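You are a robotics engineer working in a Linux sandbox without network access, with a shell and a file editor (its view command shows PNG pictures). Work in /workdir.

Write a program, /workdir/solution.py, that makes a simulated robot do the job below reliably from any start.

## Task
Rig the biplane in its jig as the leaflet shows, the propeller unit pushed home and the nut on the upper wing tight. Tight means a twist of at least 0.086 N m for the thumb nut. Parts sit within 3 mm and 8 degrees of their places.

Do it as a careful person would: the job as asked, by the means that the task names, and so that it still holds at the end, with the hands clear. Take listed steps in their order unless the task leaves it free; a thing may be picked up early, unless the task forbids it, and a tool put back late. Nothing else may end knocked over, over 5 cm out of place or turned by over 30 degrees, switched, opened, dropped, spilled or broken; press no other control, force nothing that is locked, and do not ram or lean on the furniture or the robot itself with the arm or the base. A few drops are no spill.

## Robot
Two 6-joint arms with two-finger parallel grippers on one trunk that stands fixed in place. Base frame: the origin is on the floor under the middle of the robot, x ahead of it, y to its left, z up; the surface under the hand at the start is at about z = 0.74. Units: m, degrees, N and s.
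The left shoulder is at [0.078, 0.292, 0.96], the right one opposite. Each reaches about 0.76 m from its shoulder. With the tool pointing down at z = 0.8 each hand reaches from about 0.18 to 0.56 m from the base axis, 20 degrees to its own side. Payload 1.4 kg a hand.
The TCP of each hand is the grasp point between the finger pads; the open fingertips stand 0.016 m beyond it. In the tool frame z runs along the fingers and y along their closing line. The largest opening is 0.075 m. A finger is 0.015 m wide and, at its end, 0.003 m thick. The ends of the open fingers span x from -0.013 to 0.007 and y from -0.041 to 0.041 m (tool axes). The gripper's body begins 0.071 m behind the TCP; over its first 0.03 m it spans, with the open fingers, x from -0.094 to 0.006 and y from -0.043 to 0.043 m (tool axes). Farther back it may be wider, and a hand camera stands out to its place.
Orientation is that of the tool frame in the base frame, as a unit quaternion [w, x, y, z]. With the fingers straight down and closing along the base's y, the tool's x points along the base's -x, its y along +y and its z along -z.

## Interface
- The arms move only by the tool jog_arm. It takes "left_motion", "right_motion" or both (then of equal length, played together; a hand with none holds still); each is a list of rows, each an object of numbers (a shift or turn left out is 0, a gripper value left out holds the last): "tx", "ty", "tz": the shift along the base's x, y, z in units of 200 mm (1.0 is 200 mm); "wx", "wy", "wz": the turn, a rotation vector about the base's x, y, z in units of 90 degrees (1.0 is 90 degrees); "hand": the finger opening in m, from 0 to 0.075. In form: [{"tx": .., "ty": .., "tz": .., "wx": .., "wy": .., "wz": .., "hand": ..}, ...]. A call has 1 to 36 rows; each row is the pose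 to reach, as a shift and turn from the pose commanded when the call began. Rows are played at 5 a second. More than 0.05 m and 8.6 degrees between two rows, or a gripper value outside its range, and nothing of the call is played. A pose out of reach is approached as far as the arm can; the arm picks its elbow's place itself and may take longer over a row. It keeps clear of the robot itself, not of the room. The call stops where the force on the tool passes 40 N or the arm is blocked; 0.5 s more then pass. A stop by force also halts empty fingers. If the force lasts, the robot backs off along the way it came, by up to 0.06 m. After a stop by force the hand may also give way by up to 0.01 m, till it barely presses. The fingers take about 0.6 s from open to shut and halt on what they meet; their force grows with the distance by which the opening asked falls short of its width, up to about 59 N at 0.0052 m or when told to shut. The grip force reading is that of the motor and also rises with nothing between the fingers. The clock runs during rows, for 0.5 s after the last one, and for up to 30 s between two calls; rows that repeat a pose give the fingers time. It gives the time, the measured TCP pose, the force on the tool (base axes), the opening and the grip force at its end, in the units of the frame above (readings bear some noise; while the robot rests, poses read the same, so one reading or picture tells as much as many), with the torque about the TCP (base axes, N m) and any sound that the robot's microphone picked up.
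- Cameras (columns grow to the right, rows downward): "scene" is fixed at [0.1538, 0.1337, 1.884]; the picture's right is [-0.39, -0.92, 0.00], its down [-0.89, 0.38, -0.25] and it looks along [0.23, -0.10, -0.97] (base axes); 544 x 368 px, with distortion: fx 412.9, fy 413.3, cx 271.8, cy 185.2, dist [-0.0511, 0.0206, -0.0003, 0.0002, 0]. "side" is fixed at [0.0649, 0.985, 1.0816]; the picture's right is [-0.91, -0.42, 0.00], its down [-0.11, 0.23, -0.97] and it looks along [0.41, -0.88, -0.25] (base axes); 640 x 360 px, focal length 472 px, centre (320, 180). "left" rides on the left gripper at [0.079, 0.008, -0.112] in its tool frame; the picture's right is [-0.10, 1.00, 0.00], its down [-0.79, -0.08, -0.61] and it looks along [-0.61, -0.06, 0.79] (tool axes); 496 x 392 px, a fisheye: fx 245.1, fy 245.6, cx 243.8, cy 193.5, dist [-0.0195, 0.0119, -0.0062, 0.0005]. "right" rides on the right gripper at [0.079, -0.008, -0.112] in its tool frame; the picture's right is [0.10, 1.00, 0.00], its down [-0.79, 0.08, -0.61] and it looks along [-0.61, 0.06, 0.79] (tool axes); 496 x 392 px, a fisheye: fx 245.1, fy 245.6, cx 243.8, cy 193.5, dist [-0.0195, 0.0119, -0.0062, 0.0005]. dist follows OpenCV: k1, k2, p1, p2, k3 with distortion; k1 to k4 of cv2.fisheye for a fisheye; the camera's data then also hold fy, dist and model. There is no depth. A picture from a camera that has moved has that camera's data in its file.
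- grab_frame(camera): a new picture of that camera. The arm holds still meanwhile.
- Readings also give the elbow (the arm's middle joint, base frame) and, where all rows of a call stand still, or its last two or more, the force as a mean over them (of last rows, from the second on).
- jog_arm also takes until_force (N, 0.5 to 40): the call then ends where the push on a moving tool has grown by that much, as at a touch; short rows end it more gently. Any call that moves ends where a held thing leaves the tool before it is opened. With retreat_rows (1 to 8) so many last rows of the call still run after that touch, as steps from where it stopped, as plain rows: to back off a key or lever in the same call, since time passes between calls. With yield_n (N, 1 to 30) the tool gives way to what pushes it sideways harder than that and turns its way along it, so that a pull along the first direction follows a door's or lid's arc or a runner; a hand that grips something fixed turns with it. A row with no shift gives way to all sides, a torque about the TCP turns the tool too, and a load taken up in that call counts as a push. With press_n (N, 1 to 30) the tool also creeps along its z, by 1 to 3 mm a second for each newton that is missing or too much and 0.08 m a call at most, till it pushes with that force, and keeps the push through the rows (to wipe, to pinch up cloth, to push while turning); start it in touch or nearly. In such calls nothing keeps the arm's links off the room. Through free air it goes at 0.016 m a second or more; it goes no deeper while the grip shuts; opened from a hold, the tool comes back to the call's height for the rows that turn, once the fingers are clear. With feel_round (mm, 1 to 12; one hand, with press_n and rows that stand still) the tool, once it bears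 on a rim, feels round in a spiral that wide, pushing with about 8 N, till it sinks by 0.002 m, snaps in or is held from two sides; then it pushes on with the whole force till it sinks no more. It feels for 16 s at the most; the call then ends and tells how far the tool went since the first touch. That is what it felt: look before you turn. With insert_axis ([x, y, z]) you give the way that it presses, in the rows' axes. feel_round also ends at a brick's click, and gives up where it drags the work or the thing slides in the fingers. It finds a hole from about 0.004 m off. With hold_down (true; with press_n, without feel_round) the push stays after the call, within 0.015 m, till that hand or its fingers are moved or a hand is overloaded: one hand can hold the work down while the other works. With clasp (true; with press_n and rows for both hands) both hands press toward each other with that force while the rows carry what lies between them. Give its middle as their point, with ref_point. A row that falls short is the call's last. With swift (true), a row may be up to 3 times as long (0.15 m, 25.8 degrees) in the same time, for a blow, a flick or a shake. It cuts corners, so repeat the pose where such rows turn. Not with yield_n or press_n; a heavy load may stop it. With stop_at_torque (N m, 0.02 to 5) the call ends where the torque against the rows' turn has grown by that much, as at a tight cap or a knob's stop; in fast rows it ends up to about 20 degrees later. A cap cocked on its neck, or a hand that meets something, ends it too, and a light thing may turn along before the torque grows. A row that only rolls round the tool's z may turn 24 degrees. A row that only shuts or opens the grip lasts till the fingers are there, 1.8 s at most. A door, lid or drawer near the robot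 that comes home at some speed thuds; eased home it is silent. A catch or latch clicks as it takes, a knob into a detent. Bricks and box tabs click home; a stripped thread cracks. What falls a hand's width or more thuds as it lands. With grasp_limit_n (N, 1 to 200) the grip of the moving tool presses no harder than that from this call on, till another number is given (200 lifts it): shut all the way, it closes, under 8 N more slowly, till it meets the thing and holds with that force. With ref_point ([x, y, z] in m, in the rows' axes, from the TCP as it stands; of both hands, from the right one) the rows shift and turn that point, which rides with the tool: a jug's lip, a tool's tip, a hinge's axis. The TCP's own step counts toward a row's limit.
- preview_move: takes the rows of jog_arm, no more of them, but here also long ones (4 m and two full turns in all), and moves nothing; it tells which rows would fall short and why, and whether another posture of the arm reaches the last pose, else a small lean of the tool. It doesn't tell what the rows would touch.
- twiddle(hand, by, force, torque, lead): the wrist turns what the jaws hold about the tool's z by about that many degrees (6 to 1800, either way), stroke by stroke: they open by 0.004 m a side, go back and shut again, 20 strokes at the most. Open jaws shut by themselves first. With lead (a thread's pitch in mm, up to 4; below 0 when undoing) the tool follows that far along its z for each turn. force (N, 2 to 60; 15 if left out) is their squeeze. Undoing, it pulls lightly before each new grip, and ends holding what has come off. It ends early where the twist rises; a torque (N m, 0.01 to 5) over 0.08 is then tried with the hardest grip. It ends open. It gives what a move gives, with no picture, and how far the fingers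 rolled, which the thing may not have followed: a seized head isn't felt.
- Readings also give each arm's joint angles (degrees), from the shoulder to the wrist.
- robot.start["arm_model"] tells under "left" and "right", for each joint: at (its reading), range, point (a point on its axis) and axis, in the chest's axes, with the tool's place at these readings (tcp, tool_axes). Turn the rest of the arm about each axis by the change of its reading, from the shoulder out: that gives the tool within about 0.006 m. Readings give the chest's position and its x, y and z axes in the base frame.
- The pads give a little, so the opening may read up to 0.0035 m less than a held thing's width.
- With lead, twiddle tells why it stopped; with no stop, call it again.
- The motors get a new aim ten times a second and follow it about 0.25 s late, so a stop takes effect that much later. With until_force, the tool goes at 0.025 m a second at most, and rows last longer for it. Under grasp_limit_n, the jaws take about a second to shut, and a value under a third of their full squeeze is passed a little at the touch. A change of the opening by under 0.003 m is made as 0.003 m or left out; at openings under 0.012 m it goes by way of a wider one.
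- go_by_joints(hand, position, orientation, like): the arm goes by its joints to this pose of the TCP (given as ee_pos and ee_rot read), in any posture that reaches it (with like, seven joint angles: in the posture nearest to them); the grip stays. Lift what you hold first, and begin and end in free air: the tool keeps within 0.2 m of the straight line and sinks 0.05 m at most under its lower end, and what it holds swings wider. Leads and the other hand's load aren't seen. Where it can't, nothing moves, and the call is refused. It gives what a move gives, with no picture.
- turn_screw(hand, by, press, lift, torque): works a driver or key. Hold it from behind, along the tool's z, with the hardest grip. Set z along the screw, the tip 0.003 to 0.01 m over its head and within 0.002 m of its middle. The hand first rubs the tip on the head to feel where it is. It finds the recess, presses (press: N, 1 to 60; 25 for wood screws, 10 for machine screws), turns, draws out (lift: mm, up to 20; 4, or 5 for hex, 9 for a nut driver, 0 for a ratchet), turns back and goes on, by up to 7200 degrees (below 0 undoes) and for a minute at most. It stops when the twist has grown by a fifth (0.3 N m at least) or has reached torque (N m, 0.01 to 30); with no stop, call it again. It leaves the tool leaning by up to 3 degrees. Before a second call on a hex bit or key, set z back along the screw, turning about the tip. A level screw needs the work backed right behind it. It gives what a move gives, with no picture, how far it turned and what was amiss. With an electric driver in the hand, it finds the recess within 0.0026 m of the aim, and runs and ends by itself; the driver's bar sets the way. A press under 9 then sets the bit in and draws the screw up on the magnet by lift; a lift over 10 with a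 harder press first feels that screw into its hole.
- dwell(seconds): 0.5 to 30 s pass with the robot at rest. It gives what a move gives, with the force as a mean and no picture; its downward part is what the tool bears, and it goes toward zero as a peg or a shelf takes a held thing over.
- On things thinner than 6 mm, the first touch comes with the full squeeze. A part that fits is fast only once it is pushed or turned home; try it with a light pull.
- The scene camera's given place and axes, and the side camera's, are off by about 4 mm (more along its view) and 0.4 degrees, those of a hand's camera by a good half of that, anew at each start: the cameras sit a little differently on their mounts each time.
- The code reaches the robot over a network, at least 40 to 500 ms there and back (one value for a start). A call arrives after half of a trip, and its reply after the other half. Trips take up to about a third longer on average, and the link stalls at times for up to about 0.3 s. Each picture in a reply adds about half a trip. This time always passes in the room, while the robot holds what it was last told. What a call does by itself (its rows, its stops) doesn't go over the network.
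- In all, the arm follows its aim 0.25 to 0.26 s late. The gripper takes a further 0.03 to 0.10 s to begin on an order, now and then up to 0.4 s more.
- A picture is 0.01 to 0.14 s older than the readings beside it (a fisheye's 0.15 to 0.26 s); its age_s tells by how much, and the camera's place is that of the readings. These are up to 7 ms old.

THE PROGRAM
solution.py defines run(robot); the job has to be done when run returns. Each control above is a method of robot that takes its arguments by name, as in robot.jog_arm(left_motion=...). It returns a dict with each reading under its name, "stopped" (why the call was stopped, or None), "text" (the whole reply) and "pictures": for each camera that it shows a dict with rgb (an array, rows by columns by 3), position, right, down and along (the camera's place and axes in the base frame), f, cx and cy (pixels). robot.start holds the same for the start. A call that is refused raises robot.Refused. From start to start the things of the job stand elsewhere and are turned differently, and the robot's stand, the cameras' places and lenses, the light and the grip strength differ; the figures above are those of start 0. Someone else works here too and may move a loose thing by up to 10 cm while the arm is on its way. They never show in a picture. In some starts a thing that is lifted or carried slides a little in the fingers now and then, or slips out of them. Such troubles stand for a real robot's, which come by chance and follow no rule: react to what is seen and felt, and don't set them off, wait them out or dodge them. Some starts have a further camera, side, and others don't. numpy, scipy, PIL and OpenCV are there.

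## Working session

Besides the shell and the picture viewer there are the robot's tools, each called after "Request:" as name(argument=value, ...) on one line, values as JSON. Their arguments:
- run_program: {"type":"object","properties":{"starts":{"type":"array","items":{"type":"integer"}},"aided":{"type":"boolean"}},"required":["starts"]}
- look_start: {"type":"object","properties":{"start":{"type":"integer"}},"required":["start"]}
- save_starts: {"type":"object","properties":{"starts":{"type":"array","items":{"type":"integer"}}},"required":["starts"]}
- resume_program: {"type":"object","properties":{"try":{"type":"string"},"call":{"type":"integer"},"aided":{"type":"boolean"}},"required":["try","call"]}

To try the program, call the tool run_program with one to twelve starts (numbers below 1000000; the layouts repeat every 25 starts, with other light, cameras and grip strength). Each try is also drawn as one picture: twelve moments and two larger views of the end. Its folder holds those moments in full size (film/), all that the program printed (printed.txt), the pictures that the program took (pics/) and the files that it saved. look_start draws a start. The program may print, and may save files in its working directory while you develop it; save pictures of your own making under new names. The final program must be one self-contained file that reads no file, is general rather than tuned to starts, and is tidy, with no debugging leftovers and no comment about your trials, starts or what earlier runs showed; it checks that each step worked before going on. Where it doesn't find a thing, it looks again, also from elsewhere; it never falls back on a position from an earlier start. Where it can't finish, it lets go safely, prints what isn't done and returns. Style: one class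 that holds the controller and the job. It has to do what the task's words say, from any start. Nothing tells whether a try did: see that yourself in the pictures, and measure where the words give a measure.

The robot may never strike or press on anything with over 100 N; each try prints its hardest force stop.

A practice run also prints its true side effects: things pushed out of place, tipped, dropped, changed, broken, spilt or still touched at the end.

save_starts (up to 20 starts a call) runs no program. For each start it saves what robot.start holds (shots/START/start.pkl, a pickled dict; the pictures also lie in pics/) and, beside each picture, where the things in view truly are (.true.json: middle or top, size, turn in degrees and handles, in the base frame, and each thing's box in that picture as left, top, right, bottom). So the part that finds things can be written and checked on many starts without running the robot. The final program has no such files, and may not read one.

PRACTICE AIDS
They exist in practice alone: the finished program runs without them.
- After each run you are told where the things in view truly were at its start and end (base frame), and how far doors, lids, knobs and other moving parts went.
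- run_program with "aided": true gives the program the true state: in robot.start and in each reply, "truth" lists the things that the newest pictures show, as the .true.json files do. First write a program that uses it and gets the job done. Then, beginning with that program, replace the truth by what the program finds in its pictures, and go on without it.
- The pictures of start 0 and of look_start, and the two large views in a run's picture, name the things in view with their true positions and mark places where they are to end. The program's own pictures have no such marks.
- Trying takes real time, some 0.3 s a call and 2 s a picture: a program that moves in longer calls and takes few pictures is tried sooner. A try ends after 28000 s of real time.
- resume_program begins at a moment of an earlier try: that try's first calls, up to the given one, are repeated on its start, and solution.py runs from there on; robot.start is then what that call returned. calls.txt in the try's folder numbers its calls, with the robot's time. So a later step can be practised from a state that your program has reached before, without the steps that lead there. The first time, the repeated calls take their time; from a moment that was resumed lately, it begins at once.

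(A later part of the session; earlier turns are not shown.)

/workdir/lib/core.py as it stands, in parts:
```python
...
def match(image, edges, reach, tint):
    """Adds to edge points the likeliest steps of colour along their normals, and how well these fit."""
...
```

```bash
cd /workdir; for d in runs/046_*; do echo "== $d"; grep -E "stroke" $d/log.txt | cut -c1-110 | awk '{print}' | tail -7; done 2>/dev/null | head -120
```

```text
== runs/046_start400
[946] stroke 17 twist 0.060 width 18.0 nut [ 0.27 -0.34 -3.5 ] tip [ 0.31 -1.14  2.36]
[957] stroke 17 twist 0.024 width 19.2 nut [ 0.32 -0.31 -3.62] tip [ 0.17 -1.11  2.64]
[964] stroke 17 twist 0.032 width 18.5 nut [ 0.37 -0.25 -3.88] tip [-0.38 -1.77 -1.59]
[969] stroke 17 twist 0.051 width 19.2 nut [ 0.35 -0.26 -4.04] tip [-0.81 -0.9  -1.04]
[975] stroke 18 twist 0.088 width 18.5 nut [ 0.24 -0.22 -4.43] tip [-1.22 -1.65 -0.72]
[980] stroke 26 twist 0.110 width 18.0 nut [ 0.21 -0.11 -4.63] tip [ 1.68 -0.68  0.25]
[986] stroke 26 twist 0.324 width 18.7 nut [ 0.37 -0.01 -4.77] tip [ 0.96 -0.54  0.99]
== runs/046_start402
[1064] stroke 17 twist 0.037 width 19.0 nut [ 0.02  0.21 -3.72] tip [-0.24 -1.18 -1.96]
[1070] stroke 17 twist 0.004 width 18.5 nut [ 0.12  0.3  -3.96] tip [ 0.16 -1.6  -1.11]
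[1076] stroke 17 twist 0.019 width 17.9 nut [-0.01  0.24 -4.27] tip [-0.14 -1.34 -0.57]
[1082] stroke 17 twist 0.003 width 19.3 nut [ 0.05  0.25 -4.44] tip [-0.75 -0.52  0.45]
[1093] stroke 17 twist 0.022 width 17.9 nut [-0.    0.27 -4.58] tip [ 0.45 -1.6   1.36]
[1100] stroke 18 twist 0.125 width 17.9 nut [-0.09  0.24 -4.82] tip [-0.05 -1.68 -0.76]
[1106] stroke 26 twist 0.239 width 17.9 nut [-0.05  0.33 -4.92] tip [-0.38 -0.71  1.1 ]
== runs/046_start403
[899] stroke 18 twist 0.113 width 17.9 nut [ 0.67  0.42 -4.22] tip [ 0.37 -0.92  1.35]
[906] stroke 26 twist 0.070 width 19.0 nut [ 0.5   0.47 -4.31] tip [ 0.61 -1.56  1.66]
[917] stroke 18 twist 0.078 width 19.0 nut [ 0.49  0.48 -4.33] tip [ 0.09 -0.83  2.46]
[923] stroke 18 twist 0.064 width 18.7 nut [ 0.69  0.29 -4.47] tip [ 0.61 -0.54  0.29]
[930] stroke 18 twist 0.079 width 17.9 nut [ 0.49  0.39 -4.75] tip [ 0.32 -1.81  0.85]
[936] stroke 18 twist 0.149 width 19.0 nut [ 0.61  0.39 -4.86] tip [-0.1  -0.93  1.37]
[943] stroke 26 twist 0.270 width 18.2 nut [ 0.5   0.31 -5.06] tip [ 0.32 -0.8   1.63]
== runs/046_start404
[1200] stroke 17 twist -0.117 width 18.7 nut [-0.19 -0.04 -3.74] tip [-1.18 -0.55 -0.71]
[1206] stroke 17 twist -0.111 width 18.0 nut [-0.17 -0.09 -3.92] tip [-0.99 -0.66 -0.04]
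[1217] stroke 17 twist -0.118 width 19.1 nut [-0.09 -0.05 -4.11] tip [ 0.25 -0.49  0.94]
[1224] stroke 17 twist -0.086 width 18.1 nut [-0.05 -0.1  -4.19] tip [ 0.42 -0.88 -1.13]
[1229] stroke 17 twist -0.043 width 18.0 nut [-0.2  -0.04 -4.43] tip [ 0.02 -1.33 -0.62]
[1236] stroke 18 twist 0.176 width 18.1 nut [-0.11 -0.01 -4.5 ] tip [-1.7  -0.85  0.26]
[1245] stroke 26 twist 0.189 width 18.3 nut [-0.07  0.06 -4.69] tip [ 0.4  -0.09  1.64]
== runs/046_start405
[785] stroke 17 twist 0.000 width 18.4 nut [ 0.15 -0.12 -3.5 ] tip [0.05 0.84 1.66]
[796] stroke 17 twist -0.034 width 19.0 nut [ 0.12 -0.07 -3.66] tip [-0.07  0.55  1.97]
[803] stroke 17 twist 0.027 width 18.9 nut [ 0.28 -0.11 -3.94] tip [ 0.18  0.35 -0.2 ]
[809] stroke 17 twist -0.031 width 18.1 nut [ 0.35 -0.21 -4.15] tip [0.13 0.64 0.23]
[814] stroke 17 twist 0.016 width 19.2 nut [ 0.3  -0.19 -4.37] tip [-0.84  0.59 -0.  ]
[820] stroke 18 twist 0.158 width 18.6 nut [ 0.43 -0.18 -4.62] tip [ 0.37 -1.59  0.4 ]
[826] stroke 26 twist 0.197 width 18.8 nut [ 0.5  -0.01 -4.83] tip [ 0.45 -0.2   0.65]
== runs/046_start411
[2819] stroke 19 twist 0.002 width 19.1 nut [ 1.09  0.04 -9.46] tip [-0.16  1.19  1.49]
[2825] stroke 19 twist -0.038 width 17.8 nut [ 1.   -0.03 -9.64] tip [-0.21  1.24  2.25]
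[2833] stroke 20 twist -0.041 width 19.1 nut [ 1.04 -0.02 -9.67] tip [ 0.42  1.78 -0.24]
[2839] stroke 20 twist -0.043 width 17.8 nut [ 1.02  0.02 -9.55] tip [0.09 1.37 0.76]
[2845] stroke 20 twist -0.039 width 18.9 nut [ 1.02  0.   -9.54] tip [-0.16  2.29  1.96]
[2856] stroke 20 twist -0.052 width 17.8 nut [ 0.94  0.13 -9.38] tip [-0.02  2.23  3.03]
[2863] stroke 20 twist -0.029 width 19.1 nut [ 0.92  0.08 -9.47] tip [ 0.66  1.64 -0.51]
== runs/046_start413
[806] stroke 18 twist -0.016 width 18.2 nut [-0.35 -0.5  -3.73] tip [ 1.76 -1.31  0.25]
[812] stroke 18 twist 0.004 width 18.5 nut [-0.3  -0.42 -3.92] tip [ 0.49 -0.5   1.18]
[817] stroke 18 twist 0.012 width 18.5 nut [-0.27 -0.36 -4.05] tip [ 1.29 -0.03  1.57]
[826] stroke 18 twist 0.024 width 18.2 nut [-0.17 -0.35 -4.09] tip [ 0.75 -0.63 -1.38]
[832] stroke 18 twist 0.064 width 18.2 nut [-0.17 -0.29 -4.42] tip [ 1.43 -1.69 -1.02]
[837] stroke 18 twist 0.118 width 18.2 nut [ 0.01 -0.25 -4.44] tip [-1.78  8.47  0.14]
[842] stroke 26 twist 0.235 width 18.8 nut [ 0.01 -0.27 -4.48] tip [1.15 0.53 0.57]
== runs/046_start416
[855] stroke 17 twist 0.090 width 18.3 nut [-0.36 -0.47 -3.26] tip [ 0.14 -2.16 -0.78]
[861] stroke 25 twist 0.021 width 18.9 nut [-0.42 -0.55 -3.47] tip [ 0.64  0.14 -0.1 ]
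[867] stroke 17 twist 0.060 width 18.0 nut [-0.34 -0.36 -3.67] tip [ 0.21 -1.44  0.  ]
[873] stroke 17 twist 0.095 width 19.2 nut [-0.43 -0.38 -3.9 ] tip [-0.86 -1.22 -0.64]
[879] stroke 25 twist 0.020 width 18.0 nut [-0.17 -0.31 -4.12] tip [ 0.3   0.94 -0.39]
[885] stroke 18 twist 0.113 width 18.3 nut [-0.37 -0.37 -4.27] tip [-0.56 -0.96 -0.98]
[891] stroke 26 twist 0.130 width 18.0 nut [-0.09 -0.33 -4.39] tip [2.26 2.22 0.25]
== runs/046_start418
[806] stroke 17 twist 0.012 width 18.1 nut [ 0.01 -0.05 -3.56] tip [-0.31  0.54  0.21]
[812] stroke 17 twist 0.021 width 18.9 nut [-0.06  0.04 -3.65] tip [-0.44 -0.87  0.42]
[817] stroke 17 twist 0.032 width 18.9 nut [ 0.01  0.01 -3.95] tip [-1.32 -0.9   0.59]
[822] stroke 17 twist 0.040 width 18.1 nut [ 0.06 -0.04 -4.07] tip [-0.14 -0.28  0.79]
[827] stroke 17 twist 0.081 width 19.2 nut [-0.04  0.02 -4.37] tip [-1.11 -0.43  1.  ]
[832] stroke 18 twist 0.157 width 18.9 nut [ 0.18  0.15 -4.55] tip [-0.43  0.2   1.41]
[839] stroke 26 twist 0.131 width 18.9 nut [ 0.27  0.11 -4.68] tip [2.91 0.67 1.6 ]
== runs/046_start421
[2112] stroke 18 twist 0.024 width 18.7 nut [ 0.55  0.71 -5.49] tip [-0.69 -0.58 -0.  ]
[2119] stroke 18 twist 0.043 width 18.7 nut [ 0.47  0.79 -5.5 ] tip [-1.81 -1.13 -1.26]
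[2125] stroke 19 twist 0.050 width 18.7 nut [ 0.67  0.66 -5.49] tip [-0.94 -1.08 -0.28]
[2133] stroke 19 twist 0.074 width 18.7 nut [ 0.58  0.67 -5.42] tip [-3.26 -0.13  1.01]
[2139] stroke 19 twist 0.069 width 18.7 nut [ 0.62  0.71 -5.52] tip [-1.86 -1.29 -1.17]
[2145] stroke 19 twist 0.093 width 18.7 nut [ 0.63  0.73 -5.52] tip [-1.92 -1.08 -0.31]
[2153] stroke 27 twist 0.249 width 17.5 nut [ 0.65  0.53 -5.48] tip [2.83 0.79 1.31]
== runs/046_start422
[1784] stroke 17 twist 0.004 width 19.2 nut [-0.12 -0.33 -3.42] tip [ 1.39 -1.05 -2.62]
[1791] stroke 17 twist 0.033 width 18.9 nut [-0.04 -0.4  -3.55] tip [ 0.98 -0.22 -2.12]
[1797] stroke 17 twist 0.016 width 18.6 nut [-0.05 -0.42 -3.79] tip [ 0.95 -0.58 -1.43]
[1803] stroke 17 twist 0.021 width 19.2 nut [-0.25 -0.36 -4.04] tip [ 0.28 -1.01 -1.3 ]
[1809] stroke 17 twist 0.057 width 18.0 nut [-0.34 -0.37 -4.23] tip [ 0.61 -0.9  -0.65]
[1816] stroke 18 twist 0.193 width 18.0 nut [-0.17 -0.3  -4.45] tip [-0.29 -0.72  0.14]
[1825] stroke 26 twist 0.317 width 17.7 nut [-0.07 -0.28 -4.62] tip [2.33 0.03 0.2 ]
== runs/046_start424
[1105] stroke 17 twist 0.065 width 19.1 nut [-0.2  -0.34 -3.19] tip [ 0.13 -1.22  1.13]
[1111] stroke 17 twist 0.076 width 18.4 nut [-0.26 -0.21 -3.33] tip [-0.03 -1.22  1.82]
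[1123] stroke 17 twist 0.004 width 19.4 nut [-0.12 -0.27 -3.6 ] tip [-0.14 -2.04 -2.1 ]
[1129] stroke 17 twist 0.054 width 18.0 nut [-0.03 -0.24 -3.77] tip [-0.4  -0.41 -1.84]
[1135] stroke 17 twist 0.047 width 19.1 nut [-0.11 -0.18 -3.85] tip [-0.41 -0.86 -1.33]
[1140] stroke 17 twist 0.139 width 18.4 nut [-0.07 -0.2  -4.09] tip [-1.13 -0.04 -1.12]
[1146] stroke 26 twist 0.274 width 18.0 nut [-0.11 -0.2  -4.34] tip [-1.72 -1.22 -0.7 ]
```

```bash
cd /workdir; cat tools/tr.py; cat lib/dbg.py | head -70; ls runs/046_start416; grep -n -i "nut" runs/046_start416/printed.txt | head
```

```text
"""tr.py run truthname : changes of the true pose"""
import sys; sys.path.insert(0,'/workdir/lib')
from dbg import *
run,name=sys.argv[1],sys.argv[2].replace('_',' '); last=None; lo,hi=(map(int,sys.argv[3:5]) if len(sys.argv)>3 else (0,99999))
for c,k,kw,rep in replies(run):
    t=[x for x in (rep.get('truth') or []) if x.get('name')==name]
    if t and lo<=c<=hi:
        x=t[0]; s=np.r_[np.array(x['centre'])*1000,x.get('tilt',0)/4,x.get('yaw',0)/8]
        if last is None or np.abs(s-last).max()>1.2: print(c,np.round(s[:3],1),'tilt',x.get('tilt'),'yaw',x.get('yaw'),{k:v for k,v in x.items() if k not in('name','centre','tilt','yaw','box')} if last is None else ''); last=s
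import sys,pickle,time,glob; sys.path.insert(0,'/workdir/lib'); sys.path.insert(0,'/workdir/tools')
from core import *
np.set_printoptions(precision=2,suppress=True,linewidth=170)
def tile(ims,cols):
    H=max(i.shape[0] for i in ims); W=max(i.shape[1] for i in ims)
    ims=[cv2.copyMakeBorder(i,0,H-i.shape[0]+2,0,W-i.shape[1]+2,0) for i in ims]
    while len(ims)%cols: ims.append(np.zeros_like(ims[0]))
    return np.vstack([np.hstack(ims[r:r+cols]) for r in range(0,len(ims),cols)])
def draw(r,shot,scale=1.5,box=None,names=None,gamma=.8,text='',dots=True):
    im=shot.image[...,::-1]; x0,y0,x1,y1=box or (0,0,im.shape[1],im.shape[0])
    im=cv2.copyMakeBorder(im,400,400,400,400,0)[y0+400:y1+400,x0+400:x1+400]
    im=np.clip((np.maximum(im,0)/max(np.percentile(im,99.5),1))**gamma*255,0,255).astype(np.uint8); im=cv2.resize(im,None,fx=scale,fy=scale,interpolation=cv2.INTER_CUBIC)
    if dots:
        e=r.edges_of(shot.camera,names or r.present,max(1,5/scale))
        for u in (e.pixel-[x0,y0]+.5)*scale-.5:
            if 1<=u[0]<im.shape[1]-1 and 0<=u[1]<im.shape[0]-1: im[int(round(u[1])),int(round(u[0]))]=(255,255,0); im[int(round(u[1])),int(round(u[0]))-1]=(90,0,90)
    if shot.camera in HANDS: im=im[::-1,::-1].copy()
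    cv2.putText(im,text,(3,14),0,0.5,(255,0,255),1); return im
def around(r,shot,point,half=.04,size=400,**kw):
    P=apply(inverse(r.where(shot.camera)),point); u=np.clip(np.round(project(shot.lens,P)).astype(int),-100,650); h=int(np.clip(half/norm(P)*shot.lens.focal[0],8,240))
    return draw(r,shot,size/(2*h),(u[0]-h,u[1]-h,u[0]+h,u[1]+h),**kw)
class Still:
    def __init__(s,i): s.start=pickle.load(open(f'/workdir/shots/{i}/start.pkl','rb'))
    def grab_frame(s,camera): return s.start
def ypr(m):
    return Rotation.from_matrix(m[:3,:3]).as_euler('ZYX',degrees=True)

def load(run,call):
    """Rigger and shot of a snapshot"""
    run=glob.glob('/workdir/runs/%s*'%run)[0]
    if not hasattr(load,'r'): load.r=Rigger(Still(0))
    r=Rigger.__new__(Rigger); vars(r).update(vars(load.r))
    mem,shot=pickle.load(open(f'{run}/snaps/{int(call):04d}.pkl','rb')); vars(r).update(mem); r.covariance=r.covariance.astype(float); shot.image=shot.image.astype(np.float32)
    import os
    for n in filter(None,os.environ.get('RE','').replace('_',' ').split(',')):
        if n in r.present:
            for _ in range(2): r.loosen(n,six(1,1.5)); r.fit(shot,[n],0)
            if os.environ.get('SAY') and n in shot.seen: print(call,n,'%.0f %.2f'%(shot.seen[n].count,shot.seen[n].fit))
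    return r,shot
def mark_of(run,call):
    run=glob.glob('/workdir/runs/%s*'%run)[0]
    r=Rigger(Still(0)); vars(r).update(pickle.load(open(f'{run}/marks/{int(call):04d}.pkl','rb'))); return r
def snaps(run): return sorted(int(f[-8:-4]) for f in glob.glob('/workdir/runs/%s*/snaps/*.pkl'%run))
def replies(run):
    out=[]
    with open(glob.glob('/workdir/runs/%s*'%run)[0]+'/replies.pkl','rb') as f:
        while True:
            try: out.append(pickle.load(f))
            except EOFError: return out
def mmdeg(v): return np.r_[v[:3]/MM,v[3:]/DEG]
calls.txt
film
film.png
log.txt
marks
pics
printed.txt
replies.pkl
snaps
solution.py
start.pkl
```

```bash
cd /workdir; grep -E "stroke|TROUBLE|stance" runs/046_start421/log.txt | cut -c1-110 | head -60; cat src/z_dev.py
```

```text
[400] TROUBLE the fin didn't go in
[491] TROUBLE the fin didn't go in
[639] TROUBLE the fin didn't go in
[929] TROUBLE the fin didn't go in
[1563] stance right [ 26.25  45.37 -22.21  61.66   0.93  14.09]
[1573] MARK stance clock 2883.0 cpu 418 21:13:53
[1576] stroke 16 twist 0.017 width 19.1 nut [ 0.37  0.16 -0.72] tip [-0.5  -0.5  -2.47]
[1582] stroke 16 twist 0.014 width 19.1 nut [ 0.19  0.18 -0.89] tip [ 0.22 -1.06 -1.64]
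[1588] stroke 16 twist 0.030 width 17.9 nut [ 0.19  0.23 -1.01] tip [ 1.25 -1.84 -0.59]
[1593] stroke 16 twist 0.004 width 19.1 nut [ 0.13  0.15 -1.27] tip [-0.1  -0.8   0.26]
[1600] stroke 16 twist 0.009 width 18.3 nut [ 0.17  0.24 -1.44] tip [-0.02 -1.23  0.88]
[1608] stroke 16 twist -0.008 width 19.1 nut [-0.02  0.23 -1.71] tip [ 0.75 -1.23 -3.11]
[1615] stroke 16 twist 0.034 width 18.7 nut [ 0.05  0.19 -1.93] tip [-0.16 -1.32 -2.52]
[1621] stroke 16 twist -0.004 width 17.9 nut [ 0.1   0.2  -2.11] tip [ 1.1  -2.1  -1.59]
[1627] stroke 16 twist -0.003 width 19.1 nut [ 0.18  0.25 -2.25] tip [ 0.29 -1.14 -0.85]
[1633] stroke 16 twist -0.005 width 18.3 nut [ 0.2   0.27 -2.4 ] tip [ 0.22 -1.68  0.08]
[1644] stroke 17 twist -0.021 width 19.1 nut [ 0.15  0.22 -2.57] tip [ 0.12 -1.89  1.09]
[1654] stroke 17 twist -0.045 width 18.7 nut [ 0.26  0.25 -2.68] tip [ 0.35 -1.57 -3.15]
[1660] stroke 17 twist 0.004 width 18.3 nut [ 0.12  0.24 -2.96] tip [ 0.65 -1.8  -2.55]
[1666] stroke 17 twist -0.019 width 19.1 nut [ 0.15  0.37 -3.13] tip [ 0.13 -1.8  -1.66]
[1672] stroke 17 twist -0.006 width 17.9 nut [ 0.08  0.33 -3.49] tip [-0.02 -2.11 -0.71]
[1678] stroke 17 twist -0.037 width 19.1 nut [ 0.09  0.36 -3.91] tip [ 0.21 -1.9   0.1 ]
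[1684] stroke 17 twist 0.004 width 17.9 nut [ 0.2   0.27 -4.12] tip [-0.31 -1.65  0.95]
[1690] stroke 17 twist 0.016 width 19.1 nut [ 0.3   0.23 -4.29] tip [ 0.4  -2.   -1.13]
[1696] stroke 17 twist -0.011 width 18.7 nut [ 0.2   0.2  -4.52] tip [-0.13 -1.09 -0.21]
[1702] stroke 17 twist 0.055 width 17.9 nut [ 0.25  0.3  -4.84] tip [ 0.31 -2.07  0.92]
[1710] stroke 18 twist 0.055 width 18.3 nut [ 0.58  0.23 -4.93] tip [-1.28 -1.18  0.41]
[1721] stroke 18 twist -0.015 width 18.7 nut [ 0.7   0.24 -5.05] tip [-1.55 -1.06 -0.25]
[1727] stroke 18 twist -0.000 width 18.3 nut [ 0.71  0.21 -5.28] tip [-0.53 -1.1   0.04]
[1734] stroke 18 twist 0.556 width 0.0 nut [ 0.72  0.36 -5.35] tip [ 3.87 -7.9   0.83]
[1736] TROUBLE the fingers lost the nut
[1744] stance right [ 26.18  45.9  -23.09  62.7    1.32  13.75]
[1753] MARK stance clock 3399.4 cpu 428 21:23:48
[1757] stroke 16 twist 0.013 width 18.7 nut [ 0.47 -0.18 -4.76] tip [-1.97  0.51 -2.65]
[1763] stroke 16 twist 0.004 width 18.7 nut [ 0.56 -0.14 -4.75] tip [-1.76 -0.31 -1.76]
[1768] stroke 16 twist -0.013 width 18.7 nut [ 0.56 -0.14 -4.81] tip [-1.6  -0.53 -1.02]
[1773] stroke 16 twist 0.018 width 18.7 nut [ 0.51 -0.08 -4.84] tip [-1.58 -0.9  -0.23]
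[1780] stroke 16 twist 5.624 width 3.1 nut [ 0.56  0.01 -4.84] tip [ 1.54 -0.55  1.03]
[1782] TROUBLE the fingers lost the nut
[1790] stance right [ 26.21  45.95 -23.28  62.87   1.33  13.97]
[1795] MARK stance clock 3532.7 cpu 433 21:26:06
[1798] stroke 16 twist 0.005 width 18.7 nut [ 0.52 -0.04 -4.96] tip [-2.22 -0.42 -0.77]
[1805] stroke 16 twist 0.001 width 18.7 nut [ 0.58  0.08 -4.96] tip [-1.83 -0.48  0.09]
[1812] stroke 16 twist -0.022 width 18.7 nut [ 0.45  0.19 -5.03] tip [-1.77 -0.84  0.16]
[1823] stroke 16 twist 0.011 width 18.7 nut [ 0.54  0.21 -5.08] tip [-2.38 -0.3   1.12]
[1830] stroke 16 twist -0.035 width 18.7 nut [ 0.5   0.31 -5.11] tip [-1.42 -0.93 -0.55]
[1835] stroke 16 twist 0.022 width 18.7 nut [ 0.59  0.35 -5.14] tip [-1.84 -1.    0.27]
[1846] stroke 16 twist 0.036 width 18.7 nut [ 0.6   0.34 -5.15] tip [-2.58 -0.41  0.92]
[1853] stroke 16 twist 0.011 width 18.7 nut [ 0.55  0.44 -5.16] tip [-1.84 -0.89 -0.69]
[1858] stroke 16 twist 0.024 width 18.7 nut [ 0.58  0.49 -5.17] tip [-2.08 -0.94  0.29]
[1869] stroke 16 twist -0.017 width 18.7 nut [ 0.52  0.52 -5.18] tip [-2.59 -0.11  1.01]
[1876] stroke 17 twist 0.042 width 18.7 nut [ 0.51  0.64 -5.28] tip [-1.57 -1.01 -2.48]
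[1881] stroke 17 twist -0.003 width 18.7 nut [ 0.47  0.71 -5.34] tip [-1.73 -1.43 -1.88]
[1886] stroke 17 twist 0.042 width 18.7 nut [ 0.59  0.65 -5.41] tip [-2.31 -0.96 -1.12]
[1891] stroke 17 twist -0.009 width 18.7 nut [ 0.57  0.65 -5.43] tip [-2.34 -1.18 -0.54]
[1896] stroke 17 twist 0.044 width 18.7 nut [ 0.55  0.72 -5.43] tip [-2.86 -0.48  0.26]
[1908] stroke 17 twist 3.180 width 0.0 nut [ 0.42  0.85 -5.55] tip [ 4.68 -1.64  3.54]
[1910] TROUBLE the fingers lost the nut
[1917] stance right [ 26.05  45.96 -23.17  62.78   1.36  13.73]
[1923] MARK stance clock 3892.4 cpu 442 21:32:16


# ======================================================= development harness
import os, pickle, time, traceback, json
np.set_printoptions(precision=2, suppress=True, linewidth=200)
SHORT = {"lower wing": "LW", "upper wing": "UW", "left strut": "LS", "right strut": "RS"}
KEEP_OUT = ("robot", "shapes", "pieces")


def log(*a):
    with open("log.txt", "a") as f:
        print("[%d]" % Spy.calls, *a, file=f)


def ypr(m):
    return Rotation.from_matrix(m[:3, :3]).as_euler("ZYX", degrees=True)


def mmdeg(v):
    return np.r_[v[:3] / MM, v[3:] / DEG]


class Spy:
    calls = 0

    def __init__(s, robot):
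        s._r, s.start, s.Refused, s.last = robot, robot.start, robot.Refused, robot.start

    def __getattr__(s, k):
        f = getattr(s._r, k)

        def call(**kw):
            Spy.calls += 1
            try:
                reply = f(**kw)
            except s.Refused as e:
                log("REFUSED", k, str(e)[:300])
                raise
            if k != "grab_frame":
                s.last = reply
            if "sound" in reply["text"].lower() or "heard" in reply["text"].lower():
                log("SOUND", [line for line in reply["text"].split("\n") if "sound" in line.lower() or "heard" in line.lower()])
            if reply.get("stopped") or "out of reach" in reply["text"]:
                log("STOP", k, reply["stopped"] or "out of reach")
            with open("replies.pkl", "ab") as g:
                pickle.dump((Spy.calls, k, kw, {a: b for a, b in reply.items() if a != "pictures"}), g)
            return reply
        return call


class Dev(Rigger):
    def memory(self):
        return {k: v for k, v in vars(self).items() if k not in KEEP_OUT}

    def snap(self, shot):
        os.makedirs("snaps", exist_ok=True)
        light = Bag(**{**vars(shot), "image": shot.image.astype(np.uint8)})
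        memory = {**self.memory(), "covariance": self.covariance.astype(np.float32)}
        pickle.dump((memory, light), open("snaps/%04d.pkl" % shot.call, "wb"))

    def shoot(self, camera):
        shot = super().shoot(camera)
        shot.call = Spy.calls
        self.snap(shot)
        return shot

    def look(self, camera, *a, **k):
        t = time.process_time()
        shot = super().look(camera, *a, **k)
        self.snap(shot)
        log("look", camera, "q %.2f" % (shot.quality or 0), " ".join("%s %d/%.2f" % (SHORT.get(n, n[:3]), s.count, s.fit) for n, s in shot.seen.items() if s.count > 3 and (n in PARTS or n == "jig")))
        return shot

    def search(self, shot, name, *a, **k):
        found = super().search(shot, name, *a, **k)
        log("search", name, shot.camera, found, *((self.relative(name),) if found else ()))
        self.snap(shot)
        return found

    def settle(self, hand, goal, tolerance):
        c = Spy.calls
        done = super().settle(hand, goal, tolerance)
        log("settle", hand, done, mmdeg(difference(goal, self.where(hand + " tool"))), "in %d" % (Spy.calls - c))
        return done

    def travel(self, hand, goal, *a):
        t = time.process_time()
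        done = super().travel(hand, goal, *a)
        if not done or time.process_time() - t > 3:
            log("travel", hand, done, goal / DEG, "%.1fs" % (time.process_time() - t))
        return done

    def nudge(self, hand, step):
        q = self.arms[hand].q
        super().nudge(hand, step)
        log("      nudge", step / DEG, "got", (self.arms[hand].q - q) / DEG)

    def refit(self, shot, name):
        before, place = shot.seen[name].fit, self.where(name)
        super().refit(shot, name)
        if shot.seen[name].fit != before:
            log("refit", name, "%.2f -> %.2f" % (before, shot.seen[name].fit), mmdeg(difference(self.where(name), place)))

    def show(self, name, tag=""):
        log("   ", tag, "gaps", (self.gaps(name) / MM).ravel(), "rot", rotvec(inverse(self.seat_of(name)) @ self.where(name)) / DEG, "doubt %.2f" % (self.doubt(name, SEATS[name].on) / MM))

    def plan(self, name, *a, **k):
        t = time.process_time()
        p = super().plan(name, *a, **k)
        if p is None:
            log("plan", name, "NONE")
        else:
            log("plan", name, HANDS[p.hand], p.goal, "%.1f" % p.total, "lean %.0f %.0f" % tuple(np.degrees(np.arccos(-(m @ p.tool)[2, 2])) for m in (p.start, p.end)),
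                "at", p.centre / MM, "%.1fs" % (time.process_time() - t))
        return p

    def take(self, name, carry):
        done = super().take(name, carry)
        hand = HANDS[carry.hand]
        log("take", name, done, "width %.1f" % (self.arms[hand].width / MM), "force", self.robot.last[hand + "_finger_force"],
            "off plan", mmdeg(difference(self.where(name) @ carry.twin @ carry.tool, self.where(hand + " tool"))))
        return done

    def inspect(self, name):
        found = super().inspect(name)
        log("inspect", name, found, *((self.relative(name), "doubt %.1f" % (self.doubt(name) / MM)) if found else ()))
        return found

    def put_down(self, hand):
        name = self.arms[hand].load
        done = super().put_down(hand)
        log("put_down", name, done, self.relative(name))
        return done

    def set_aside(self, hand):
        log("set_aside", self.arms[hand].load)
        return super().set_aside(hand)

    def relative(self, name, reference="jig"):
        m = inverse(self.where(reference)) @ self.where(name)
        return np.r_[m[:3, 3] / MM, ypr(m)]

    def checkpoint(self, label):
        os.makedirs("marks", exist_ok=True)
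        pickle.dump(self.memory(), open("marks/%04d.pkl" % Spy.calls, "wb"))
        log("MARK", label, "clock", self.robot.last.get("clock"), "cpu %.0f" % time.process_time(), time.strftime("%H:%M:%S"))


def make(robot, cls):
    robot = Spy(robot)
    if os.path.exists("/workdir/resume.txt"):
        folder, call = open("/workdir/resume.txt").read().split()
        Spy.calls = int(call)
        robot.start = pickle.load(open("/workdir/runs/%s/start.pkl" % folder, "rb"))
        pickle.dump(robot.start, open("start.pkl", "wb"))
        r = cls(robot)
        vars(r).update(pickle.load(open("/workdir/runs/%s/marks/%04d.pkl" % (folder, int(call)), "rb")))
        return r, True
    pickle.dump(robot.start, open("start.pkl", "wb"))
    return cls(robot), False


def single_thread():
    import ctypes
    cv2.setNumThreads(1)
        lib = ctypes.CDLL(path)
        for name in ("openblas_set_num_threads", "openblas_set_num_threads64_", "scipy_openblas_set_num_threads64_", "scipy_openblas_set_num_threads"):
            if hasattr(lib, name):
                getattr(lib, name)(1)


def run(robot):
    single_thread()
    r, resumed = make(robot, globals().get("Trial", Dev))
    try:
        r.work() if not hasattr(r, "trial") else r.trial(resumed)
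    except Exception:
        log(traceback.format_exc())
        print(traceback.format_exc()[-100:])
    r.checkpoint("end")
```

```bash
cd /workdir; export OMP_NUM_THREADS=1 OPENBLAS_NUM_THREADS=1; mv /tmp/nt.py tools/nutlog.py; rm -rf /tmp/__pycache__; python3 tools/nutlog.py 046_start400 046_start402 046_start403 046_start404 046_start405 046_start413 046_start416 046_start418 046_start422 046_start424 2>&1 | tail -70; N=80 python3 tools/nutlog.py 046_start421 2>&1| sed -n '1p;16,40p;75,90p'
```

```text
== 046_start400 {'name': 'thumb nut', 'centre': [0.453, 0.116, 0.849], 'size': [0.02, 0.02, 0.013], 'yaw': 43.0, 'tilt': 0, 'foot_top_z': [0.843, 0.856]}
964 stroke 17 twist 0.032 width 18.5 | yaw -110 z 849.0
969 stroke 17 twist 0.051 width 19.2 | yaw -108 z 849.0
975 stroke 18 twist 0.088 width 18.5 | yaw -85 z 849.0
980 stroke 26 twist 0.110 width 18.0 | yaw -15 z 849.0
986 stroke 26 twist 0.324 width 18.7 | yaw -27 z 849.0
== 046_start402 {'name': 'thumb nut', 'centre': [0.452, -0.084, 0.849], 'size': [0.02, 0.02, 0.013], 'yaw': -82.0, 'tilt': 0, 'foot_top_z': [0.843, 0.856]}
1076 stroke 17 twist 0.019 width 17.9 | yaw -101 z 850.0
1082 stroke 17 twist 0.003 width 19.3 | yaw -109 z 850.0
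1093 stroke 17 twist 0.022 width 17.9 | yaw -113 z 849.0
1100 stroke 18 twist 0.125 width 17.9 | yaw -91 z 849.0
1106 stroke 26 twist 0.239 width 17.9 | yaw -19 z 849.0
== 046_start403 {'name': 'thumb nut', 'centre': [0.453, 0.116, 0.849], 'size': [0.02, 0.02, 0.013], 'yaw': -172.0, 'tilt': 0, 'foot_top_z': [0.843, 0.856]}
917 stroke 18 twist 0.078 width 19.0 | yaw -108 z 850.0
923 stroke 18 twist 0.064 width 18.7 | yaw -109 z 850.0
930 stroke 18 twist 0.079 width 17.9 | yaw -102 z 849.0
936 stroke 18 twist 0.149 width 19.0 | yaw -107 z 849.0
943 stroke 26 twist 0.270 width 18.2 | yaw -39 z 849.0
== 046_start404 {'name': 'thumb nut', 'centre': [0.402, -0.084, 0.849], 'size': [0.02, 0.02, 0.013], 'yaw': -117.0, 'tilt': 0, 'foot_top_z': [0.843, 0.856]}
1217 stroke 17 twist -0.118 width 19.1 | yaw -110 z 850.0
1224 stroke 17 twist -0.086 width 18.1 | yaw -112 z 849.0
1229 stroke 17 twist -0.043 width 18.0 | yaw -91 z 849.0
1236 stroke 18 twist 0.176 width 18.1 | yaw -38 z 849.0
1245 stroke 26 twist 0.189 width 18.3 | yaw -18 z 849.0
== 046_start405 {'name': 'thumb nut', 'centre': [0.403, 0.116, 0.849], 'size': [0.02, 0.02, 0.013], 'yaw': 175.0, 'tilt': 0, 'foot_top_z': [0.843, 0.856]}
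803 stroke 17 twist 0.027 width 18.9 | yaw -109 z 850.0
809 stroke 17 twist -0.031 width 18.1 | yaw -104 z 849.0
814 stroke 17 twist 0.016 width 19.2 | yaw -109 z 849.0
820 stroke 18 twist 0.158 width 18.6 | yaw -58 z 849.0
826 stroke 26 twist 0.197 width 18.8 | yaw -16 z 849.0
== 046_start413 {'name': 'thumb nut', 'centre': [0.453, 0.016, 0.849], 'size': [0.02, 0.02, 0.013], 'yaw': -147.0, 'tilt': 0, 'foot_top_z': [0.843, 0.856]}
817 stroke 18 twist 0.012 width 18.5 | yaw -1 z 849.0
826 stroke 18 twist 0.024 width 18.2 | yaw -39 z 849.0
832 stroke 18 twist 0.064 width 18.2 | yaw +0 z 849.0
837 stroke 18 twist 0.118 width 18.2 | yaw -1 z 849.0
842 stroke 26 twist 0.235 width 18.8 | yaw -1 z 849.0
== 046_start416 {'name': 'thumb nut', 'centre': [0.503, -0.035, 0.849], 'size': [0.02, 0.02, 0.013], 'yaw': 154.0, 'tilt': 0, 'foot_top_z': [0.843, 0.856]}
867 stroke 17 twist 0.060 width 18.0 | yaw -100 z 850.0
873 stroke 17 twist 0.095 width 19.2 | yaw -107 z 849.0
879 stroke 25 twist 0.020 width 18.0 | yaw -44 z 849.0
885 stroke 18 twist 0.113 width 18.3 | yaw -113 z 849.0
891 stroke 26 twist 0.130 width 18.0 | yaw -27 z 849.0
== 046_start418 {'name': 'thumb nut', 'centre': [0.403, 0.116, 0.849], 'size': [0.02, 0.02, 0.013], 'yaw': -171.0, 'tilt': 0, 'foot_top_z': [0.843, 0.856]}
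817 stroke 17 twist 0.032 width 18.9 | yaw -111 z 850.0
822 stroke 17 twist 0.040 width 18.1 | yaw -104 z 849.0
827 stroke 17 twist 0.081 width 19.2 | yaw -108 z 849.0
832 stroke 18 twist 0.157 width 18.9 | yaw -50 z 849.0
839 stroke 26 twist 0.131 width 18.9 | yaw -12 z 849.0
== 046_start422 {'name': 'thumb nut', 'centre': [0.452, -0.034, 0.849], 'size': [0.02, 0.02, 0.013], 'yaw': 13.0, 'tilt': 0, 'foot_top_z': [0.843, 0.856]}
1797 stroke 17 twist 0.016 width 18.6 | yaw -107 z 850.0
1803 stroke 17 twist 0.021 width 19.2 | yaw -109 z 849.0
1809 stroke 17 twist 0.057 width 18.0 | yaw -109 z 849.0
1816 stroke 18 twist 0.193 width 18.0 | yaw -87 z 849.0
1825 stroke 26 twist 0.317 width 17.7 | yaw -21 z 849.0
== 046_start424 {'name': 'thumb nut', 'centre': [0.453, 0.116, 0.849], 'size': [0.02, 0.02, 0.013], 'yaw': 162.0, 'tilt': 0, 'foot_top_z': [0.843, 0.856]}
1123 stroke 17 twist 0.004 width 19.4 | yaw -109 z 850.0
1129 stroke 17 twist 0.054 width 18.0 | yaw -108 z 850.0
1135 stroke 17 twist 0.047 width 19.1 | yaw -110 z 849.0
1140 stroke 17 twist 0.139 width 18.4 | yaw -108 z 849.0
1146 stroke 26 twist 0.274 width 18.0 | yaw -29 z 849.0
== 046_start421 {'name': 'thumb nut', 'centre': [0.453, -0.085, 0.849], 'size': [0.02, 0.02, 0.013], 'yaw': -32.0, 'tilt': 0, 'foot_top_z': [0.843, 0.856]}
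1672 stroke 17 twist -0.006 width 17.9 | yaw -109 z 850.0
1678 stroke 17 twist -0.037 width 19.1 | yaw -109 z 850.0
1684 stroke 17 twist 0.004 width 17.9 | yaw -113 z 850.0
1690 stroke 17 twist 0.016 width 19.1 | yaw -108 z 850.0
1696 stroke 17 twist -0.011 width 18.7 | yaw -111 z 849.0
1702 stroke 17 twist 0.055 width 17.9 | yaw -99 z 849.0
1710 stroke 18 twist 0.055 width 18.3 | yaw -52 z 849.0
1721 stroke 18 twist -0.015 width 18.7 | yaw -88 z 849.0
1727 stroke 18 twist -0.000 width 18.3 | yaw +0 z 849.0
1734 stroke 18 twist 0.556 width 0.0 | yaw +0 z 849.0
1757 stroke 16 twist 0.013 width 18.7 | yaw +0 z 849.0
1763 stroke 16 twist 0.004 width 18.7 | yaw +0 z 849.0
1768 stroke 16 twist -0.013 width 18.7 | yaw -1 z 849.0
1773 stroke 16 twist 0.018 width 18.7 | yaw +0 z 849.0
1780 stroke 16 twist 5.624 width 3.1 | yaw +1 z 849.0
1798 stroke 16 twist 0.005 width 18.7 | yaw +0 z 849.0
1805 stroke 16 twist 0.001 width 18.7 | yaw +0 z 849.0
1812 stroke 16 twist -0.022 width 18.7 | yaw -1 z 849.0
1823 stroke 16 twist 0.011 width 18.7 | yaw +0 z 849.0
1830 stroke 16 twist -0.035 width 18.7 | yaw +0 z 849.0
1835 stroke 16 twist 0.022 width 18.7 | yaw +0 z 849.0
1846 stroke 16 twist 0.036 width 18.7 | yaw +0 z 849.0
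1853 stroke 16 twist 0.011 width 18.7 | yaw +0 z 849.0
1858 stroke 16 twist 0.024 width 18.7 | yaw +0 z 849.0
1869 stroke 16 twist -0.017 width 18.7 | yaw +0 z 849.0
2112 stroke 18 twist 0.024 width 18.7 | yaw -1 z 849.0
2119 stroke 18 twist 0.043 width 18.7 | yaw +1 z 849.0
2125 stroke 19 twist 0.050 width 18.7 | yaw -1 z 849.0
2133 stroke 19 twist 0.074 width 18.7 | yaw +0 z 849.0
2139 stroke 19 twist 0.069 width 18.7 | yaw +0 z 849.0
2145 stroke 19 twist 0.093 width 18.7 | yaw +0 z 849.0
2153 stroke 27 twist 0.249 width 17.5 | yaw -1 z 849.0
```

```bash
cd /workdir; export OMP_NUM_THREADS=1 OPENBLAS_NUM_THREADS=1; cat > /tmp/cum.py <<'E'
import subprocess,sys,re,os
for run in sys.argv[1:]:
    out=subprocess.run(['python3','tools/nutlog.py',run],capture_output=True,text=True,env={**os.environ,'N':'200'}).stdout.split('\n')[1:]
    rows=[re.match(r'(\d+) stroke (\d+) twist (\S+) width (\S+) \| yaw (\S+)',l) for l in out]; rows=[[float(x) for x in m.groups()] for m in rows if m]
    cum=0; s=[]
    for r in rows:
        cum-=r[4]; s.append('%d:%.0f/%.2f'%(r[1],cum,r[2]))
    import numpy as np
    print(run,'base %.3f'%np.median([r[2] for r in rows[:12]]),'n',len(rows),'first',s[:3],'\n    ',' '.join(s[15:27]),'| end',s[-1])
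E
python3 /tmp/cum.py 046_start400 046_start402 046_start403 046_start404 046_start405 046_start413 046_start416 046_start418 046_start422 046_start424 046_start421; ls runs | grep -E "^0(3[6-9]|4[0-3])" | tr '\n' ' '
```

```text
046_start400 base 0.040 n 23 first ['16:109/0.03', '16:219/0.03', '16:327/0.05'] 
     17:1675/0.06 17:1784/0.06 17:1893/0.02 17:2003/0.03 17:2111/0.05 18:2196/0.09 26:2211/0.11 26:2238/0.32 | end 26:2238/0.32
046_start402 base 0.029 n 22 first ['16:110/0.05', '16:218/0.03', '16:327/0.03'] 
     17:1663/0.04 17:1773/0.00 17:1874/0.02 17:1983/0.00 17:2096/0.02 18:2187/0.12 26:2206/0.24 | end 26:2206/0.24
046_start403 base 0.079 n 27 first ['16:110/0.08', '16:218/0.12', '24:257/0.09'] 
     25:1310/0.06 17:1419/0.06 17:1522/0.09 25:1562/0.09 25:1602/0.07 18:1702/0.11 26:1743/0.07 18:1851/0.08 18:1960/0.06 18:2062/0.08 18:2169/0.15 26:2208/0.27 | end 26:2208/0.27
046_start404 base -0.097 n 22 first ['16:110/-0.10', '16:219/-0.10', '16:331/-0.13'] 
     17:1761/-0.12 17:1865/-0.11 17:1975/-0.12 17:2087/-0.09 17:2178/-0.04 18:2216/0.18 26:2234/0.19 | end 26:2234/0.19
046_start405 base -0.007 n 22 first ['16:110/-0.02', '16:219/0.03', '16:329/-0.02'] 
     17:1730/0.00 17:1839/-0.03 17:1948/0.03 17:2052/-0.03 17:2161/0.02 18:2219/0.16 26:2235/0.20 | end 26:2235/0.20
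046_start413 base 0.003 n 27 first ['16:110/-0.00', '16:219/0.01', '16:327/-0.01'] 
     17:1744/-0.01 17:1851/0.01 17:1960/0.03 17:2070/-0.02 17:2164/-0.02 18:2210/-0.02 18:2212/0.00 18:2213/0.01 18:2252/0.02 18:2252/0.06 18:2253/0.12 26:2254/0.23 | end 26:2254/0.23
046_start416 base 0.037 n 22 first ['16:109/0.03', '16:222/0.01', '16:329/0.06'] 
     17:1755/0.09 25:1796/0.02 17:1896/0.06 17:2003/0.10 25:2047/0.02 18:2160/0.11 26:2187/0.13 | end 26:2187/0.13
046_start418 base 0.025 n 22 first ['16:110/0.00', '16:215/-0.00', '16:324/0.02'] 
     17:1739/0.01 17:1846/0.02 17:1957/0.03 17:2061/0.04 17:2169/0.08 18:2219/0.16 26:2231/0.13 | end 26:2231/0.13
046_start422 base 0.050 n 22 first ['16:110/0.05', '16:219/0.02', '16:328/0.07'] 
     17:1677/0.00 17:1786/0.03 17:1893/0.02 17:2002/0.02 17:2111/0.06 18:2198/0.19 26:2219/0.32 | end 26:2219/0.32
046_start424 base 0.043 n 21 first ['16:110/0.06', '16:219/0.04', '16:327/0.04'] 
     17:1745/0.08 17:1854/0.00 17:1962/0.05 17:2072/0.05 17:2180/0.14 26:2209/0.27 | end 26:2209/0.27
046_start421 base 0.001 n 80 first ['16:108/0.02', '16:217/0.01', '16:320/0.03'] 
     17:1733/-0.04 17:1846/0.00 17:1954/0.02 17:2065/-0.01 17:2164/0.06 18:2216/0.06 18:2304/-0.01 18:2304/-0.00 18:2304/0.56 16:2304/0.01 16:2304/0.00 16:2305/-0.01 | end 27:2312/0.25
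036_start9 037_start9 038_start9 039_start9 040_start27 040_start28 040_start30 040_start31 041_start9 042_start102 042_start103 042_start104 042_start105 042_start106 042_start107 042_start111 042_start114 042_start116 042_start122 042_start123 042_start124 043_start200 043_start201 043_start208 043_start209 043_start210 043_start212 043_start213 043_start215 043_start216 043_start217 043_start219 043_start220 
```

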